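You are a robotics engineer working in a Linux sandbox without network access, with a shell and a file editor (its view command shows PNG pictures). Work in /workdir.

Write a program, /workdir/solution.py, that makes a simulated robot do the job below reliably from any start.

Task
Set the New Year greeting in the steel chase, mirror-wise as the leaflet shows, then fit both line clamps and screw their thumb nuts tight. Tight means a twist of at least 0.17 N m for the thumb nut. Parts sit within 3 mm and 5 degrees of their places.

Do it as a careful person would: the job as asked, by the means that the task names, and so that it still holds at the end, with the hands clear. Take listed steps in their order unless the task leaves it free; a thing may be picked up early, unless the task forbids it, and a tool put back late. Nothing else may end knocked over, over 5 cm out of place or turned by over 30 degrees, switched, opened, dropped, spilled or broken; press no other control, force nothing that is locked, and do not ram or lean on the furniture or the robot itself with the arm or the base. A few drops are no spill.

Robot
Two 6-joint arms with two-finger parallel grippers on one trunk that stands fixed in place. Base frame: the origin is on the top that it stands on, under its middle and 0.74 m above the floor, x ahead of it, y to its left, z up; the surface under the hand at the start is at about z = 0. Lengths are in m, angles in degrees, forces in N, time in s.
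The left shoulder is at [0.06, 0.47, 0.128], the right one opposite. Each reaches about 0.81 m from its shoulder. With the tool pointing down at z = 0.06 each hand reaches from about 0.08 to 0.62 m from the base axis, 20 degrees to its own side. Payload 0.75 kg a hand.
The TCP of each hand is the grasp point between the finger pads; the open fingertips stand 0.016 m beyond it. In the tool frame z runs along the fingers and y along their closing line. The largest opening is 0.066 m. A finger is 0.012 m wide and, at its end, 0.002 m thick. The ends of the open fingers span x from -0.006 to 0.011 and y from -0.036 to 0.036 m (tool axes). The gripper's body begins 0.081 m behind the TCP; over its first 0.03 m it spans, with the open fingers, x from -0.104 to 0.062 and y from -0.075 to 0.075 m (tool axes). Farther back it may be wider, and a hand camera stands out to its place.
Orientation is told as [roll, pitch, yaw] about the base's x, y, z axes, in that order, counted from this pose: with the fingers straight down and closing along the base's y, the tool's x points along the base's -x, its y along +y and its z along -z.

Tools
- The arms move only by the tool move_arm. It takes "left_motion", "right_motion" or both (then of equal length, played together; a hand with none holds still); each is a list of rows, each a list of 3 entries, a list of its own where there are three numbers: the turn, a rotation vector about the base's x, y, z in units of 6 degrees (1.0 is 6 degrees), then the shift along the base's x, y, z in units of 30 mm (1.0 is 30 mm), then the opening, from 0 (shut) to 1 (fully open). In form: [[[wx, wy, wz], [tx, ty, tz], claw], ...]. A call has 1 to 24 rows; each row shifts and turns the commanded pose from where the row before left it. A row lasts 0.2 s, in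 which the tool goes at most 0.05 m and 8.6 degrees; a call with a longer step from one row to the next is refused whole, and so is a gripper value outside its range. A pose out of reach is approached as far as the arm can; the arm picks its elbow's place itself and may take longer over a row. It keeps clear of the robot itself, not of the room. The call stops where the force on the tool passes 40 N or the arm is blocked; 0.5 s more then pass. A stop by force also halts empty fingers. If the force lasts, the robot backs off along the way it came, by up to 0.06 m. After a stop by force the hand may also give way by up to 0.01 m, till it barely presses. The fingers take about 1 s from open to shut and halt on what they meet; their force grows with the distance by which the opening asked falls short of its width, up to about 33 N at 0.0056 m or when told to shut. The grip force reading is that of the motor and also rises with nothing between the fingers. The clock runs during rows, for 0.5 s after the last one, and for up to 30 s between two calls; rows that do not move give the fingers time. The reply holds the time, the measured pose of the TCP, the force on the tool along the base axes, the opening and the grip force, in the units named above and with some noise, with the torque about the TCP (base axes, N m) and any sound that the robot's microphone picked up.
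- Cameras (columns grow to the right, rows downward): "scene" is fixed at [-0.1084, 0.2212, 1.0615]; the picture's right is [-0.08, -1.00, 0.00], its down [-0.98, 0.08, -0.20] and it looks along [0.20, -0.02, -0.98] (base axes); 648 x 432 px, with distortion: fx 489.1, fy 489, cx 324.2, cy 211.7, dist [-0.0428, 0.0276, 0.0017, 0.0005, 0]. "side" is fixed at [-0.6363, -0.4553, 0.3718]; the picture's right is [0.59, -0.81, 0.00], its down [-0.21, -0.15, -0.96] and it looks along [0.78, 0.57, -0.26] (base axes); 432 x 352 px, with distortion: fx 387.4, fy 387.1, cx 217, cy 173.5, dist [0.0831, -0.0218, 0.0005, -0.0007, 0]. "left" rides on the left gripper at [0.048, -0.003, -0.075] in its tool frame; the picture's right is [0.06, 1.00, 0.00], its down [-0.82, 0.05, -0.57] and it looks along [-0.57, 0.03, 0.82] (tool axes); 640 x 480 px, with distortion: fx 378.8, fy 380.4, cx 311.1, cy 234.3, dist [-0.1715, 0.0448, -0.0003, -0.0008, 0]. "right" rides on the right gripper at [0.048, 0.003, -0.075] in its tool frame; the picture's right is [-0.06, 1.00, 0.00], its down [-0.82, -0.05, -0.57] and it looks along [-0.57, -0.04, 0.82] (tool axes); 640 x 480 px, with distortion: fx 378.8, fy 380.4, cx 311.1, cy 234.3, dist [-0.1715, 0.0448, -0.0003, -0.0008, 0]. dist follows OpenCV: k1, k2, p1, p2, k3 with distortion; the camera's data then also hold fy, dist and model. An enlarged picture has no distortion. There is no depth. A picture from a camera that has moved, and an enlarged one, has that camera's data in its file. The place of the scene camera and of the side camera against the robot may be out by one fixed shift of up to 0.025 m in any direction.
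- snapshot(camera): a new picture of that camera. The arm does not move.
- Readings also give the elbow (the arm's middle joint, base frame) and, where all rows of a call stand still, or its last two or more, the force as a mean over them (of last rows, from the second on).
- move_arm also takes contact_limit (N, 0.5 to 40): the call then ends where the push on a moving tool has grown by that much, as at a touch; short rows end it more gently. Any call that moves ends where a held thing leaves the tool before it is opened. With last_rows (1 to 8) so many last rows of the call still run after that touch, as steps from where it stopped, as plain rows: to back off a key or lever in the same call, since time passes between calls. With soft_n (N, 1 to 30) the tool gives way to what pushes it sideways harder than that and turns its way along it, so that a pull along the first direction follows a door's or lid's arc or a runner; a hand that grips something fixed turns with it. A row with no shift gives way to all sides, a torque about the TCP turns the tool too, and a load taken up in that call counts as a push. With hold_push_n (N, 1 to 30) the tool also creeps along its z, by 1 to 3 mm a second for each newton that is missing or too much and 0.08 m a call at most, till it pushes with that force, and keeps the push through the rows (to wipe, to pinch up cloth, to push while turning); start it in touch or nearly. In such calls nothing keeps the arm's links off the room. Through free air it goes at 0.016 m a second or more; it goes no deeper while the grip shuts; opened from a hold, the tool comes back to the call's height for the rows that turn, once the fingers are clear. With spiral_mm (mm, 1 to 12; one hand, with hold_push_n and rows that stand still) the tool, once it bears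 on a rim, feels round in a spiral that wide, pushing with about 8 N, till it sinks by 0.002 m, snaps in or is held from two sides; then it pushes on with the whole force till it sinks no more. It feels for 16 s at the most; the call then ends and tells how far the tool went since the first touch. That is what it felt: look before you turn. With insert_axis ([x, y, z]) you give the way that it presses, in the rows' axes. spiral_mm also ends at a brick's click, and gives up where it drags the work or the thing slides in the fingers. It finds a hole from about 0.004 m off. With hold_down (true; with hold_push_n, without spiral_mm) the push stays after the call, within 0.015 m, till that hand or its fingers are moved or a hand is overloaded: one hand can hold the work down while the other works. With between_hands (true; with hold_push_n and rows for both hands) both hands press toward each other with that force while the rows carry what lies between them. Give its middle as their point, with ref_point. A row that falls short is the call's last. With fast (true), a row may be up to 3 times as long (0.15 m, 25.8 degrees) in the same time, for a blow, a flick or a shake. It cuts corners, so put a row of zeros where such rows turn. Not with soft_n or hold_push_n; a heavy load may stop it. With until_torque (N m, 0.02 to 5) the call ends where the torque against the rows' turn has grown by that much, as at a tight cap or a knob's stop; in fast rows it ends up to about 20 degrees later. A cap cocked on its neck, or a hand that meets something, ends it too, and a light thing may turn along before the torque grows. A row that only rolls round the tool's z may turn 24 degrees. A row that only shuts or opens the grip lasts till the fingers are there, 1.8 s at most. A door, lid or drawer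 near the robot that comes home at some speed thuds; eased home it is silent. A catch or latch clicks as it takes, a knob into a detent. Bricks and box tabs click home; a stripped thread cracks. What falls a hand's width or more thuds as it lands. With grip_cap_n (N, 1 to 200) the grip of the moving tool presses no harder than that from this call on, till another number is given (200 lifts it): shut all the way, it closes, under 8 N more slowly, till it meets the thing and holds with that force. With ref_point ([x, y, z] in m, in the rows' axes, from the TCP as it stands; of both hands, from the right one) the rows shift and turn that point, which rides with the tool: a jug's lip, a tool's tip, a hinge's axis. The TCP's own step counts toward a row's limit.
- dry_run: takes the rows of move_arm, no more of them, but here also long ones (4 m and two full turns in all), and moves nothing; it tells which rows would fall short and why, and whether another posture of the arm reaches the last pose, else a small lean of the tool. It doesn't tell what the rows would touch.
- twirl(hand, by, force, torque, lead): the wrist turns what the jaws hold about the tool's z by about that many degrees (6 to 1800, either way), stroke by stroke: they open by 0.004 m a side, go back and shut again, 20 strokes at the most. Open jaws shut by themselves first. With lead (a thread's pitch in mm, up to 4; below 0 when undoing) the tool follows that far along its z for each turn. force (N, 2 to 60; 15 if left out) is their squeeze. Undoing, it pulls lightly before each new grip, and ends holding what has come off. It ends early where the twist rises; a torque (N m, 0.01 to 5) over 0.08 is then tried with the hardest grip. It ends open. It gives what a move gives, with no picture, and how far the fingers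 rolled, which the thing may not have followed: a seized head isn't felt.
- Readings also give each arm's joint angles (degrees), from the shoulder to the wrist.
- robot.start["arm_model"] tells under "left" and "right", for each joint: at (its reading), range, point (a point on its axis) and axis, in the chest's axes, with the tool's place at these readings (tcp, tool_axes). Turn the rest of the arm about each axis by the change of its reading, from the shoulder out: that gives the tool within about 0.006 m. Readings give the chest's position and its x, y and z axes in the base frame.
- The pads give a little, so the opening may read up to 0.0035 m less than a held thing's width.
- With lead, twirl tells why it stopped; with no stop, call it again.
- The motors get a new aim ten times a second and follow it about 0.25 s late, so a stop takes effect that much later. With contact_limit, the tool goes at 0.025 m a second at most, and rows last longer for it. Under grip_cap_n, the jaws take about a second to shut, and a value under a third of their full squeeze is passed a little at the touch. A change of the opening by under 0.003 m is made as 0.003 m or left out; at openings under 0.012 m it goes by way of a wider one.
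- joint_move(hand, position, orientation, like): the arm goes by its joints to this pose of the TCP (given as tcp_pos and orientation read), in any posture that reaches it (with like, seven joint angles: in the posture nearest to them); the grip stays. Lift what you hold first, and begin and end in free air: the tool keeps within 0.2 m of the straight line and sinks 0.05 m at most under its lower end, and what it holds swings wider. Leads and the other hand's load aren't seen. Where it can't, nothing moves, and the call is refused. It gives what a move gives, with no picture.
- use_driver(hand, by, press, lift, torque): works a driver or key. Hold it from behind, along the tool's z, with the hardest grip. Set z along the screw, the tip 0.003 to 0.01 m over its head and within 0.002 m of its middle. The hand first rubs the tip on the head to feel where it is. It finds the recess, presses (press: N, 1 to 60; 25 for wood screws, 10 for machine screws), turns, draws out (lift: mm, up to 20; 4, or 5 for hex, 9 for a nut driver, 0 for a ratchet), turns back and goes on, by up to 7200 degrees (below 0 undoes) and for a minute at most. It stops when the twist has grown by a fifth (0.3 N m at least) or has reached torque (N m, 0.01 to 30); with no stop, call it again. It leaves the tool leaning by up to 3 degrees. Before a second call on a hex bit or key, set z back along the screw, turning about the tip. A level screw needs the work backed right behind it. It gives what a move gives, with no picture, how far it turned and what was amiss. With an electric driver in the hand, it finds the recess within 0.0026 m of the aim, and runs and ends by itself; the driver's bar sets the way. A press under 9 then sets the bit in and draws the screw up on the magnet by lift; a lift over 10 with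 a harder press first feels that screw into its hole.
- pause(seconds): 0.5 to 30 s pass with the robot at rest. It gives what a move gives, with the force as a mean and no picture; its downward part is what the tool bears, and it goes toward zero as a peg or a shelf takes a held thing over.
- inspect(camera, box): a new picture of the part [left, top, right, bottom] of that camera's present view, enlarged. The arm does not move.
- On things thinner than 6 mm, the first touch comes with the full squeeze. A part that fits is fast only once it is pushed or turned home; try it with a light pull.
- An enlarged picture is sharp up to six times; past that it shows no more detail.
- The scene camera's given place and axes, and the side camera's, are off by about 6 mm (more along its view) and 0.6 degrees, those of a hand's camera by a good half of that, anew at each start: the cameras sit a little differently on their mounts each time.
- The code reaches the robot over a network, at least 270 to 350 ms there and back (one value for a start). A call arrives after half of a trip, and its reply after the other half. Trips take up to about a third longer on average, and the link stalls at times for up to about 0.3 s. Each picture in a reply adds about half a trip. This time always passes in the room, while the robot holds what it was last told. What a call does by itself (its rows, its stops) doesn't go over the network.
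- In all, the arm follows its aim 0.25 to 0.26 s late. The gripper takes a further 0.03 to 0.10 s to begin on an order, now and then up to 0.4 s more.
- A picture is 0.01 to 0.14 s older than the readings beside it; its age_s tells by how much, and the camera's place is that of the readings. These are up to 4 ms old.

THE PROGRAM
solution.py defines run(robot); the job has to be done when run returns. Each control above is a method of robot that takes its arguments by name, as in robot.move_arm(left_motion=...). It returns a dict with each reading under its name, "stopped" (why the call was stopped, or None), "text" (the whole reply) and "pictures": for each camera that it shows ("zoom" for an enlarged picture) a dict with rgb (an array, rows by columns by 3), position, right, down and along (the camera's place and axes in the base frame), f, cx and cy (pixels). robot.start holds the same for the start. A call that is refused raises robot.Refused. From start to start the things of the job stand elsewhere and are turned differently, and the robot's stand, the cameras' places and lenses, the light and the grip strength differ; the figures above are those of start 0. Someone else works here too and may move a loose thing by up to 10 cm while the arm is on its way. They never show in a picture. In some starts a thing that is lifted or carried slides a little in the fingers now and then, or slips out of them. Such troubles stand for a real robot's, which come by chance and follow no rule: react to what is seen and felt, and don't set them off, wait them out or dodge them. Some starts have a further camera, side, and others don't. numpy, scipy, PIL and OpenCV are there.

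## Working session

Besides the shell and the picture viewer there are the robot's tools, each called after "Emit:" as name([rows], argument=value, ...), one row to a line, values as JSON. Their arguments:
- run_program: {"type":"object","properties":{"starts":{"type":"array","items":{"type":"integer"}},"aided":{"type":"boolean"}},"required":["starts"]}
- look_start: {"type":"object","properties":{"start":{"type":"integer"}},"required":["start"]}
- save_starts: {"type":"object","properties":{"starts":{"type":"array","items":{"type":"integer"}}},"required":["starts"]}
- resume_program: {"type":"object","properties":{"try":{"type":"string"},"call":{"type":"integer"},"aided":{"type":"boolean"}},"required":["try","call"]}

Start 0 reads:
time_s: 0.0
left_tcp_pos: [0.3403, 0.4759, 0.2572]
left_orientation: [0.1, 0.5, 0.0]
left_ft_force: [-0.4, -0.3, 0.5]
left_ft_torque: [-0.05, 0.02, 0.01]
left_opening: 0.066
left_grip_force: 0.2
left_joint angles: [-1.2, -14.4, 0.0, 99.9, -0.1, 95.1, -1.2]
left_elbow: [0.043, 0.4697, 0.433]
right_tcp_pos: [0.2901, 0.0054, 0.2113]
right_orientation: [-0.6, 0.3, 0.2]
right_ft_force: [0.0, -1.3, 0.5]
right_ft_torque: [0.02, 0.0, -0.05]
right_opening: 0.066
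right_grip_force: 0.0
right_joint angles: [64.2, 44.1, 0.0, 24.6, 0.1, 112.0, 64.0]
right_elbow: [0.1699, -0.2441, 0.302]
chest position: [0.0001, 0.0, 0.128]
chest axes: [[1.0, -0.0004, 0.0], [0.0004, 1.0, 0.0], [0.0, 0.0, 1.0]]
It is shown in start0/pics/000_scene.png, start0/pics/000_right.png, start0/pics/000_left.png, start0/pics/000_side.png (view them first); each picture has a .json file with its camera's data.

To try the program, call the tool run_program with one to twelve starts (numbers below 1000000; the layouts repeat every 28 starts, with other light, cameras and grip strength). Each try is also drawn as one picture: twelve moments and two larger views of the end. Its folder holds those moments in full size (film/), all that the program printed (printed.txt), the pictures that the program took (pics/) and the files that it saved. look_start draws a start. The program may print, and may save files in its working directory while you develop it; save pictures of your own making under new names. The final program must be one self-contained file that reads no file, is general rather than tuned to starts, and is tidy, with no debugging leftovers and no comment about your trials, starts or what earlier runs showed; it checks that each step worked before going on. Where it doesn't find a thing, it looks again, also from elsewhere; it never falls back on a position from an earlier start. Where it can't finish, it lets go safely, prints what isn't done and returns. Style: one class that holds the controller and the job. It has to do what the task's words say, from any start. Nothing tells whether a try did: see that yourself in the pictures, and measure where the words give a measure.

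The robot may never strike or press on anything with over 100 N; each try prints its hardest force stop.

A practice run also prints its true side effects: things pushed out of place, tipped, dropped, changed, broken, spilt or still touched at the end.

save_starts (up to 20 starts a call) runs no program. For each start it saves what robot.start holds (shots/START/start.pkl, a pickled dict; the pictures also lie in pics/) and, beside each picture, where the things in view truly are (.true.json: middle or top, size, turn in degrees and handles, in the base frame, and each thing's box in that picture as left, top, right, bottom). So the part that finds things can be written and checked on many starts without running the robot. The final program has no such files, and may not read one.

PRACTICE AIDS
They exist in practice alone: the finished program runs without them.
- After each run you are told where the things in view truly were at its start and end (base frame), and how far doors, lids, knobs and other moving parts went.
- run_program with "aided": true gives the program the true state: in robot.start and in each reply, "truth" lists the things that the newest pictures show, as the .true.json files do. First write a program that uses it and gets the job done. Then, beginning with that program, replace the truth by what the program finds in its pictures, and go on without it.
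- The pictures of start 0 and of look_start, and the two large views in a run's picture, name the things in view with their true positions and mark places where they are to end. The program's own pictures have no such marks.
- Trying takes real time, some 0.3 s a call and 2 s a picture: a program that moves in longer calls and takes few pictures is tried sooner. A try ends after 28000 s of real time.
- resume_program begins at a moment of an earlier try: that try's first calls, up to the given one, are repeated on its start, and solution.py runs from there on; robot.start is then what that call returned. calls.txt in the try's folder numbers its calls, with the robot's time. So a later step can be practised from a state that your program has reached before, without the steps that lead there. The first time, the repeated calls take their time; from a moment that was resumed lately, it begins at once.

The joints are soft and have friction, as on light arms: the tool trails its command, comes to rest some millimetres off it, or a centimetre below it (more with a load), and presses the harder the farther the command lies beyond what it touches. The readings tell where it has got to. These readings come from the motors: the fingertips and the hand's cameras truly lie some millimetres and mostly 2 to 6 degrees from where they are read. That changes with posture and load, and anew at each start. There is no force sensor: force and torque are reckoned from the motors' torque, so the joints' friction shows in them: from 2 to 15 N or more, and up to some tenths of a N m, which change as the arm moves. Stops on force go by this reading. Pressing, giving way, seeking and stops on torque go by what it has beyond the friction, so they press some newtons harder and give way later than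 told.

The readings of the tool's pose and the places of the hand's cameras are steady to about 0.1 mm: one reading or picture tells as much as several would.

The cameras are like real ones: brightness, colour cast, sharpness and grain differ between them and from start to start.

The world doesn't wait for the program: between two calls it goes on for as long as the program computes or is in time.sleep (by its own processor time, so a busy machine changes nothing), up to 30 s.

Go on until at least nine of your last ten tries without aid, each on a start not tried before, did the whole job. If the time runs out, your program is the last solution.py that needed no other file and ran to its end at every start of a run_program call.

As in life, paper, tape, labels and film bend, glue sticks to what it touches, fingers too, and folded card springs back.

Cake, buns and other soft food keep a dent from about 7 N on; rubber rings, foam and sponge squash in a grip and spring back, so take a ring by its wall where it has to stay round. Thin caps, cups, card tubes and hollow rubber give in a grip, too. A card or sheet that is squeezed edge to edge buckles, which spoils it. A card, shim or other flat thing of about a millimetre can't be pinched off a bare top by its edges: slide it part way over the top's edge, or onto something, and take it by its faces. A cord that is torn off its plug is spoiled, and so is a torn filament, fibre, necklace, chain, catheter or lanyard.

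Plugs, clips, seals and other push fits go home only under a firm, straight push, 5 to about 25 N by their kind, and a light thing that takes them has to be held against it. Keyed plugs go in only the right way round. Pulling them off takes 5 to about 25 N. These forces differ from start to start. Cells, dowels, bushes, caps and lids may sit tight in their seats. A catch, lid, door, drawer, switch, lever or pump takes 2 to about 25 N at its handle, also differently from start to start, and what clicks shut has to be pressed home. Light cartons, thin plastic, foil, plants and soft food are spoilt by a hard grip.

```bash
cd /workdir; ls -laR . | head -50; cat start0/pics/*.json; nproc; free -g; python3 -V
```

```text
.:
total 16
drwxr-xr-x  4 agent agent 4096 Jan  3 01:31 .
drwxr-xr-x 22 root  root  4096 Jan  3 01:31 ..
drwxr-xr-x  2 agent agent 4096 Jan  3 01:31 pics
drwxr-xr-x  3 agent agent 4096 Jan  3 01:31 start0

./pics:
total 8
drwxr-xr-x 2 agent agent 4096 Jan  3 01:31 .
drwxr-xr-x 4 agent agent 4096 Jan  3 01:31 ..

./start0:
total 12
drwxr-xr-x 3 agent agent 4096 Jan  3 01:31 .
drwxr-xr-x 4 agent agent 4096 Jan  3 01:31 ..
drwxr-xr-x 2 agent agent 4096 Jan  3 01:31 pics

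./start0/pics:
total 1544
drwxr-xr-x 2 agent agent   4096 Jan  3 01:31 .
drwxr-xr-x 3 agent agent   4096 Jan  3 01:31 ..
-rw-r--r-- 1 agent agent    278 Jan  1  1970 000_left.json
-rw-r--r-- 1 agent agent 403341 Jan  1  1970 000_left.png
-rw-r--r-- 1 agent agent    280 Jan  1  1970 000_right.json
-rw-r--r-- 1 agent agent 433774 Jan  1  1970 000_right.png
-rw-r--r-- 1 agent agent    276 Jan  1  1970 000_scene.json
-rw-r--r-- 1 agent agent 453412 Jan  1  1970 000_scene.png
-rw-r--r-- 1 agent agent    277 Jan  1  1970 000_side.json
-rw-r--r-- 1 agent agent 260114 Jan  1  1970 000_side.png
{"position": [0.2932, 0.4742, 0.3335], "right": [-0.0588, 0.9983, 0.0021], "down": [0.8223, 0.0472, 0.5671], "along": [0.5659, 0.0351, -0.8237], "f": 378.8, "cx": 311.1, "cy": 234.3, "fy": 380.4, "dist": [-0.1715, 0.0448, -0.0003, -0.0008, 0], "model": "radial", "age_s": 0.034}{"position": [0.2414, 0.0093, 0.2861], "right": [0.0592, 0.9982, -0.0111], "down": [0.8203, -0.0423, 0.5705], "along": [0.5689, -0.0429, -0.8213], "f": 378.8, "cx": 311.1, "cy": 234.3, "fy": 380.4, "dist": [-0.1715, 0.0448, -0.0003, -0.0008, 0], "model": "radial", "age_s": 0.023}{"position": [-0.1084, 0.2212, 1.0615], "right": [-0.0813, -0.9967, 0.0], "down": [-0.9772, 0.0797, -0.197], "along": [0.1963, -0.016, -0.9804], "f": 489.1, "cx": 324.2, "cy": 211.7, "fy": 489.0, "dist": [-0.0428, 0.0276, 0.0017, 0.0005, 0], "model": "radial", "age_s": 0.054}{"position": [-0.6363, -0.4553, 0.3718], "right": [0.589, -0.8082, 0.0], "down": [-0.2126, -0.1549, -0.9648], "along": [0.7797, 0.5682, -0.263], "f": 387.4, "cx": 217.0, "cy": 173.5, "fy": 387.1, "dist": [0.0831, -0.0218, 0.0005, -0.0007, 0], "model": "radial", "age_s": 0.045}2
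               total        used        free      shared  buff/cache   available
Mem:               3           0           3           0           0           3
Swap:              0           0           0
Python 3.13.15
```

View /workdir/start0/pics/000_scene.png

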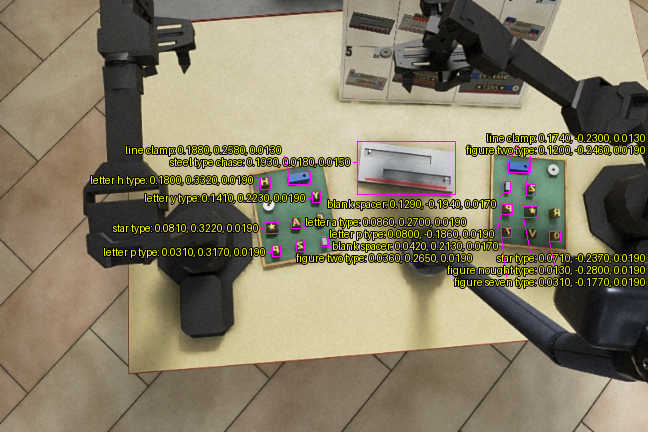

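View /workdir/start0/pics/000_right.png

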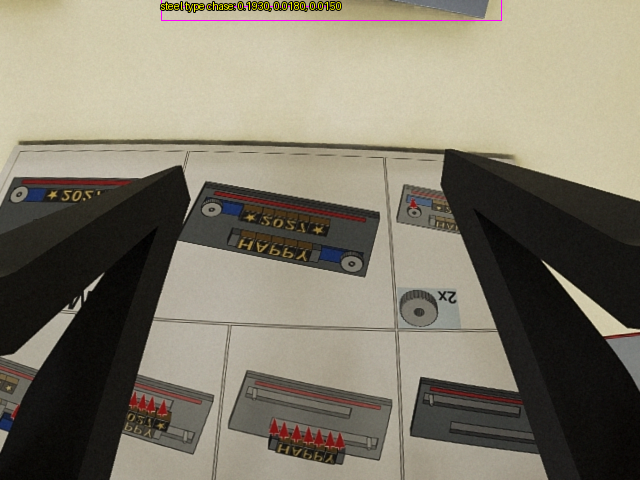

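View /workdir/start0/pics/000_left.png

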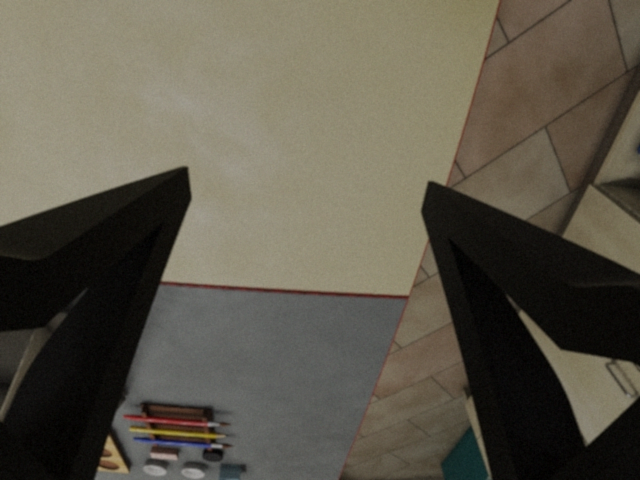

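View /workdir/start0/pics/000_side.png

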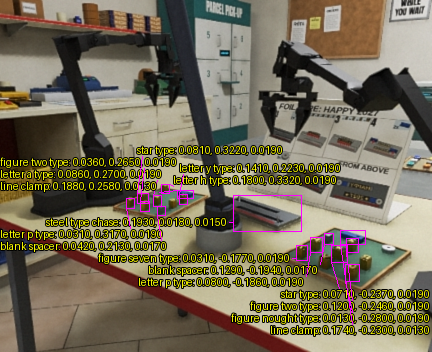

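Emit:
save_starts(starts=[0,1,2,3,4,5,6,7,8,9,10,11,12,13,14,15,16,17,18,19])

```text
shots/0: start.pkl, pics/000_scene.true.json, pics/000_right.true.json, pics/000_left.true.json, pics/000_side.true.json
shots/1: start.pkl, pics/000_scene.true.json, pics/000_right.true.json, pics/000_left.true.json, pics/000_side.true.json
shots/2: start.pkl, pics/000_scene.true.json, pics/000_right.true.json, pics/000_left.true.json, pics/000_side.true.json
shots/3: start.pkl, pics/000_scene.true.json, pics/000_right.true.json, pics/000_left.true.json, pics/000_side.true.json
shots/4: start.pkl, pics/000_scene.true.json, pics/000_right.true.json, pics/000_left.true.json, pics/000_side.true.json
shots/5: start.pkl, pics/000_scene.true.json, pics/000_right.true.json, pics/000_left.true.json, pics/000_side.true.json
shots/6: start.pkl, pics/000_scene.true.json, pics/000_right.true.json, pics/000_left.true.json, pics/000_side.true.json
shots/7: start.pkl, pics/000_scene.true.json, pics/000_right.true.json, pics/000_left.true.json, pics/000_side.true.json
shots/8: start.pkl, pics/000_scene.true.json, pics/000_right.true.json, pics/000_left.true.json, pics/000_side.true.json
shots/9: start.pkl, pics/000_scene.true.json, pics/000_right.true.json, pics/000_left.true.json, pics/000_side.true.json
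shots/10: start.pkl, pics/000_scene.true.json, pics/000_right.true.json, pics/000_left.true.json, pics/000_side.true.json
shots/11: start.pkl, pics/000_scene.true.json, pics/000_right.true.json, pics/000_left.true.json, pics/000_side.true.json
shots/12: start.pkl, pics/000_scene.true.json, pics/000_right.true.json, pics/000_left.true.json, pics/000_side.true.json
shots/13: start.pkl, pics/000_scene.true.json, pics/000_right.true.json, pics/000_left.true.json, pics/000_side.true.json
shots/14: start.pkl, pics/000_scene.true.json, pics/000_right.true.json, pics/000_left.true.json, pics/000_side.true.json
shots/15: start.pkl, pics/000_scene.true.json, pics/000_right.true.json, pics/000_left.true.json, pics/000_side.true.json
shots/16: start.pkl, pics/000_scene.true.json, pics/000_right.true.json, pics/000_left.true.json, pics/000_side.true.json
shots/17: start.pkl, pics/000_scene.true.json, pics/000_right.true.json, pics/000_left.true.json, pics/000_side.true.json
shots/18: start.pkl, pics/000_scene.true.json, pics/000_right.true.json, pics/000_left.true.json, pics/000_side.true.json
shots/19: start.pkl, pics/000_scene.true.json, pics/000_right.true.json, pics/000_left.true.json, pics/000_side.true.json
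```

```bash
cd /workdir; ls -la shots/0 shots/0/pics; cat shots/0/pics/000_scene.true.json; echo; cat shots/0/pics/000_right.true.json; python3 -c "
import pickle
s=pickle.load(open('shots/0/start.pkl','rb'))
for k,v in s.items():
    if k=='pictures':
        for c,p in v.items(): print(c,{a:(b if a!='rgb' else b.shape) for a,b in p.items()})
    else: print(k,':',v)
"; pip list 2>/dev/null
```

```text
shots/0:
total 3084
drwxr-xr-x  3 agent agent    4096 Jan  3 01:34 .
drwxr-xr-x 22 agent agent    4096 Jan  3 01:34 ..
drwxr-xr-x  2 agent agent    4096 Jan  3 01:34 pics
-rw-r--r--  1 agent agent 3144652 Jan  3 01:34 start.pkl

shots/0/pics:
total 1596
drwxr-xr-x 2 agent agent   4096 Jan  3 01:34 .
drwxr-xr-x 3 agent agent   4096 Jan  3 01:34 ..
-rw-r--r-- 1 agent agent    278 Jan  1  1970 000_left.json
-rw-r--r-- 1 agent agent 435741 Jan  1  1970 000_left.png
-rw-r--r-- 1 agent agent   2356 Jan  1  1970 000_left.true.json
-rw-r--r-- 1 agent agent    280 Jan  1  1970 000_right.json
-rw-r--r-- 1 agent agent 457815 Jan  1  1970 000_right.png
-rw-r--r-- 1 agent agent   2384 Jan  1  1970 000_right.true.json
-rw-r--r-- 1 agent agent    276 Jan  1  1970 000_scene.json
-rw-r--r-- 1 agent agent 450754 Jan  1  1970 000_scene.png
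-rw-r--r-- 1 agent agent   2820 Jan  1  1970 000_scene.true.json
-rw-r--r-- 1 agent agent    277 Jan  1  1970 000_side.json
-rw-r--r-- 1 agent agent 239140 Jan  1  1970 000_side.png
-rw-r--r-- 1 agent agent   2820 Jan  1  1970 000_side.true.json
{"time_s": 0.0, "things": [{"name": "steel type chase", "centre": [0.193, 0.018, 0.015], "size": [0.21, 0.092, 0.029], "yaw": -102.0, "tilt": 0, "foot_top_z": [0.0, 0.029], "box": [357, 141, 455, 194]}, {"name": "blank spacer", "centre": [0.129, -0.194, 0.017], "size": [0.01, 0.018, 0.019], "yaw": -100.0, "tilt": 0, "foot_top_z": [0.007, 0.026], "box": [503, 181, 510, 192]}, {"name": "letter h type", "centre": [0.18, 0.332, 0.019], "size": [0.017, 0.018, 0.023], "yaw": -84.0, "tilt": 0, "foot_top_z": [0.007, 0.03], "box": [260, 177, 270, 189]}, {"name": "letter a type", "centre": [0.086, 0.27, 0.019], "size": [0.018, 0.018, 0.023], "yaw": -84.0, "tilt": 0, "foot_top_z": [0.007, 0.03], "box": [291, 217, 301, 228]}, {"name": "letter p type", "centre": [0.08, -0.186, 0.019], "size": [0.014, 0.018, 0.023], "yaw": -100.0, "tilt": 0, "foot_top_z": [0.007, 0.03], "box": [501, 204, 512, 214]}, {"name": "letter p type", "centre": [0.031, 0.317, 0.019], "size": [0.014, 0.018, 0.023], "yaw": -84.0, "tilt": 0, "foot_top_z": [0.007, 0.03], "box": [272, 245, 280, 256]}, {"name": "letter y type", "centre": [0.141, 0.223, 0.019], "size": [0.016, 0.018, 0.023], "yaw": -84.0, "tilt": 0, "foot_top_z": [0.007, 0.03], "box": [312, 191, 320, 202]}, {"name": "blank spacer", "centre": [0.042, 0.213, 0.017], "size": [0.01, 0.018, 0.019], "yaw": -84.0, "tilt": 0, "foot_top_z": [0.007, 0.026], "box": [321, 237, 328, 246]}, {"name": "line clamp", "centre": [0.188, 0.258, 0.013], "size": [0.046, 0.018, 0.012], "yaw": -84.0, "tilt": 0, "foot_top_z": [0.007, 0.019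], "box": [288, 171, 310, 184]}, {"name": "star type", "centre": [0.071, -0.237, 0.019], "size": [0.023, 0.018, 0.023], "yaw": -100.0, "tilt": 0, "foot_top_z": [0.007, 0.03], "box": [523, 206, 537, 217]}, {"name": "figure two type", "centre": [0.12, -0.246, 0.019], "size": [0.014, 0.018, 0.023], "yaw": -100.0, "tilt": 0, "foot_top_z": [0.007, 0.03], "box": [526, 184, 535, 195]}, {"name": "figure nought type", "centre": [0.013, -0.28, 0.019], "size": [0.014, 0.018, 0.023], "yaw": -100.0, "tilt": 0, "foot_top_z": [0.007, 0.03], "box": [549, 231, 560, 241]}, {"name": "figure two type", "centre": [0.036, 0.265, 0.019], "size": [0.014, 0.018, 0.023], "yaw": -84.0, "tilt": 0, "foot_top_z": [0.007, 0.03], "box": [296, 241, 304, 251]}, {"name": "figure seven type", "centre": [0.031, -0.177, 0.019], "size": [0.013, 0.018, 0.023], "yaw": -100.0, "tilt": 0, "foot_top_z": [0.007, 0.03], "box": [501, 227, 511, 237]}, {"name": "star type", "centre": [0.081, 0.322, 0.019], "size": [0.023, 0.018, 0.023], "yaw": -84.0, "tilt": 0, "foot_top_z": [0.007, 0.03], "box": [265, 222, 279, 233]}, {"name": "line clamp", "centre": [0.174, -0.23, 0.013], "size": [0.046, 0.018, 0.012], "yaw": -100.0, "tilt": 0, "foot_top_z": [0.007, 0.019], "box": [508, 161, 530, 172]}]}
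{"time_s": 0.0, "things": [{"name": "steel type chase", "centre": [0.193, 0.018, 0.015], "size": [0.21, 0.092, 0.029], "yaw": -102.0, "tilt": 0, "foot_top_z": [0.0, 0.029], "box": [161, -31, 501, 20]}, {"name": "blank spacer", "centre": [0.129, -0.194, 0.017], "size": [0.01, 0.018, 0.019], "yaw": -100.0, "tilt": 0, "foot_top_z": [0.007, 0.026]}, {"name": "letter h type", "centre": [0.18, 0.332, 0.019], "size": [0.017, 0.018, 0.023], "yaw": -84.0, "tilt": 0, "foot_top_z": [0.007, 0.03]}, {"name": "letter a type", "centre": [0.086, 0.27, 0.019], "size": [0.018, 0.018, 0.023], "yaw": -84.0, "tilt": 0, "foot_top_z": [0.007, 0.03]}, {"name": "letter p type", "centre": [0.08, -0.186, 0.019], "size": [0.014, 0.018, 0.023], "yaw": -100.0, "tilt": 0, "foot_top_z": [0.007, 0.03]}, {"name": "letter p type", "centre": [0.031, 0.317, 0.019], "size": [0.014, 0.018, 0.023], "yaw": -84.0, "tilt": 0, "foot_top_z": [0.007, 0.03]}, {"name": "letter y type", "centre": [0.141, 0.223, 0.019], "size": [0.016, 0.018, 0.023], "yaw": -84.0, "tilt": 0, "foot_top_z": [0.007, 0.03]}, {"name": "blank spacer", "centre": [0.042, 0.213, 0.017], "size": [0.01, 0.018, 0.019], "yaw": -84.0, "tilt": 0, "foot_top_z": [0.007, 0.026]}, {"name": "line clamp", "centre": [0.188, 0.258, 0.013], "size": [0.046, 0.018, 0.012], "yaw": -84.0, "tilt": 0, "foot_top_z": [0.007, 0.019]}, {"name": "star type", "centre": [0.071, -0.237, 0.019], "size": [0.023, 0.018, 0.023], "yaw": -100.0, "tilt": 0, "foot_top_z": [0.007, 0.03]}, {"name": "figure two type", "centre": [0.12, -0.246, 0.019], "size": [0.014, 0.018, 0.023], "yaw": -100.0, "tilt": 0, "foot_top_z": [0.007, 0.03]}, {"name": "figure nought type", "centre": [0.013, -0.28, 0.019], "size": [0.014, 0.018, 0.023], "yaw": -100.0, "tilt": 0, "foot_top_z": [0.007, 0.03]},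 {"name": "figure two type", "centre": [0.036, 0.265, 0.019], "size": [0.014, 0.018, 0.023], "yaw": -84.0, "tilt": 0, "foot_top_z": [0.007, 0.03]}, {"name": "figure seven type", "centre": [0.031, -0.177, 0.019], "size": [0.013, 0.018, 0.023], "yaw": -100.0, "tilt": 0, "foot_top_z": [0.007, 0.03]}, {"name": "star type", "centre": [0.081, 0.322, 0.019], "size": [0.023, 0.018, 0.023], "yaw": -84.0, "tilt": 0, "foot_top_z": [0.007, 0.03]}, {"name": "line clamp", "centre": [0.174, -0.23, 0.013], "size": [0.046, 0.018, 0.012], "yaw": -100.0, "tilt": 0, "foot_top_z": [0.007, 0.019]}]}stopped : None
text : time_s: 0.0
left_tcp_pos: [0.3403, 0.4759, 0.2572]
left_orientation: [0.1, 0.5, 0.0]
left_ft_force: [-0.4, -0.3, 0.5]
left_ft_torque: [-0.05, 0.02, 0.01]
left_opening: 0.066
left_grip_force: 0.2
left_joint angles: [-1.2, -14.4, 0.0, 99.9, -0.1, 95.1, -1.2]
left_elbow: [0.043, 0.4697, 0.433]
right_tcp_pos: [0.2901, 0.0054, 0.2113]
right_orientation: [-0.6, 0.3, 0.2]
right_ft_force: [0.0, -1.3, 0.5]
right_ft_torque: [0.02, 0.0, -0.05]
right_opening: 0.066
right_grip_force: 0.0
right_joint angles: [64.2, 44.1, 0.0, 24.6, 0.1, 112.0, 64.0]
right_elbow: [0.1699, -0.2441, 0.302]
chest position: [0.0001, 0.0, 0.128]
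chest axes: [[1.0, -0.0004, 0.0], [0.0004, 1.0, 0.0], [0.0, 0.0, 1.0]]
time_s : 0.0
left_tcp_pos : [0.3403, 0.4759, 0.2572]
left_orientation : [0.1, 0.5, 0.0]
left_ft_force : [-0.4, -0.3, 0.5]
left_ft_torque : [-0.05, 0.02, 0.01]
left_opening : 0.066
left_grip_force : 0.2
left_joint angles : [-1.2, -14.4, 0.0, 99.9, -0.1, 95.1, -1.2]
left_elbow : [0.043, 0.4697, 0.433]
right_tcp_pos : [0.2901, 0.0054, 0.2113]
right_orientation : [-0.6, 0.3, 0.2]
right_ft_force : [0.0, -1.3, 0.5]
right_ft_torque : [0.02, 0.0, -0.05]
right_opening : 0.066
right_grip_force : 0.0
right_joint angles : [64.2, 44.1, 0.0, 24.6, 0.1, 112.0, 64.0]
right_elbow : [0.1699, -0.2441, 0.302]
chest position : [0.0001, 0.0, 0.128]
chest axes : [[1.0, -0.0004, 0.0], [0.0004, 1.0, 0.0], [0.0, 0.0, 1.0]]
scene {'position': array([-0.1084,  0.2212,  1.0615]), 'right': array([-0.0813, -0.9967,  0.    ]), 'down': array([-0.9772,  0.0797, -0.197 ]), 'along': array([ 0.1963, -0.016 , -0.9804]), 'f': 489.1, 'cx': 324.2, 'cy': 211.7, 'fy': 489.0, 'dist': array([-0.0428,  0.0276,  0.0017,  0.0005,  0.    ]), 'model': 'radial', 'age_s': 0.054, 'rgb': (432, 648, 3)}
right {'position': array([0.2414, 0.0093, 0.2861]), 'right': array([ 0.0592,  0.9982, -0.0111]), 'down': array([ 0.8203, -0.0423,  0.5705]), 'along': array([ 0.5689, -0.0429, -0.8213]), 'f': 378.8, 'cx': 311.1, 'cy': 234.3, 'fy': 380.4, 'dist': array([-0.1715,  0.0448, -0.0003, -0.0008,  0.    ]), 'model': 'radial', 'age_s': 0.023, 'rgb': (480, 640, 3)}
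left {'position': array([0.2932, 0.4742, 0.3335]), 'right': array([-0.0588,  0.9983,  0.0021]), 'down': array([0.8223, 0.0472, 0.5671]), 'along': array([ 0.5659,  0.0351, -0.8237]), 'f': 378.8, 'cx': 311.1, 'cy': 234.3, 'fy': 380.4, 'dist': array([-0.1715,  0.0448, -0.0003, -0.0008,  0.    ]), 'model': 'radial', 'age_s': 0.034, 'rgb': (480, 640, 3)}
side {'position': array([-0.6363, -0.4553,  0.3718]), 'right': array([ 0.589 , -0.8082,  0.    ]), 'down': array([-0.2126, -0.1549, -0.9648]), 'along': array([ 0.7797,  0.5682, -0.263 ]), 'f': 387.4, 'cx': 217.0, 'cy': 173.5, 'fy': 387.1, 'dist': array([ 0.0831, -0.0218,  0.0005, -0.0007,  0.    ]), 'model': 'radial', 'age_s': 0.045, 'rgb': (352, 432, 3)}
arm_model : {'left': {'at': [-1.19, -14.43, 0.0, 99.93, -0.11, 95.09, -1.18], 'range': [[-175.0, 175.0], [-104.0, 70.0], [0.0, 0.0], [2.0, 178.0], [-175.0, 175.0], [-105.0, 126.0], [-175.0, 175.0]], 'point': [[0.06, 0.47, -0.048], [0.06, 0.47, 0.0], [0.06, 0.47, 0.0], [0.0429, 0.4696, 0.3054], [0.2423, 0.4738, 0.3211], [0.342, 0.4759, 0.3289], [0.3409, 0.476, 0.2242]], 'axis': [[0.0, 0.0, -1.0], [-0.0208, 0.9998, 0.0], [0.0, 0.0, 0.0], [-0.0208, 0.9998, 0.0], [-0.9967, -0.0207, -0.0784], [-0.0209, 0.9998, 0.0018], [0.0103, -0.0016, 0.9999]], 'slides': [False, False, False, False, False, False, False], 'tcp': [0.34, 0.4762, 0.1292], 'tool_axes': [[-1.0, -0.0012, 0.0095], [-0.0012, 1.0, 0.0016], [-0.0095, 0.0016, -1.0]]}, 'right': {'at': [64.17, 44.11, 0.0, 24.59, 0.08, 112.02, 63.98], 'range': [[-175.0, 175.0], [-104.0, 70.0], [0.0, 0.0], [2.0, 178.0], [-175.0, 175.0], [-105.0, 126.0], [-175.0, 175.0]], 'point': [[0.06, -0.47, -0.048], [0.06, -0.47, 0.0], [0.06, -0.47, 0.0], [0.1696, -0.2436, 0.174], [0.2508, -0.0758, 0.2466], [0.2914, 0.008, 0.283], [0.2907, 0.0069, 0.1782]],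 'axis': [[0.0, 0.0, 1.0], [-0.9001, 0.4357, 0.0], [0.0, 0.0, 0.0], [-0.9001, 0.4357, 0.0], [0.4059, 0.8386, 0.3632], [-0.9003, 0.4352, 0.0013], [-0.0067, -0.0108, -0.9999]], 'slides': [False, False, False, False, False, False, False], 'tcp': [0.2901, 0.0059, 0.0832], 'tool_axes': [[-1.0, -0.003, 0.0059], [-0.0031, 0.9999, -0.0108], [-0.0059, -0.0108, -0.9999]]}}
```

Emit:
save_starts(starts=[20,21,22,23,24,25,26,27])

```text
shots/20: start.pkl, pics/000_scene.true.json, pics/000_right.true.json, pics/000_left.true.json, pics/000_side.true.json
shots/21: start.pkl, pics/000_scene.true.json, pics/000_right.true.json, pics/000_left.true.json, pics/000_side.true.json
shots/22: start.pkl, pics/000_scene.true.json, pics/000_right.true.json, pics/000_left.true.json, pics/000_side.true.json
shots/23: start.pkl, pics/000_scene.true.json, pics/000_right.true.json, pics/000_left.true.json, pics/000_side.true.json
shots/24: start.pkl, pics/000_scene.true.json, pics/000_right.true.json, pics/000_left.true.json, pics/000_side.true.json
shots/25: start.pkl, pics/000_scene.true.json, pics/000_right.true.json, pics/000_left.true.json, pics/000_side.true.json
shots/26: start.pkl, pics/000_scene.true.json, pics/000_right.true.json, pics/000_left.true.json, pics/000_side.true.json
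shots/27: start.pkl, pics/000_scene.true.json, pics/000_right.true.json, pics/000_left.true.json, pics/000_side.true.json
```

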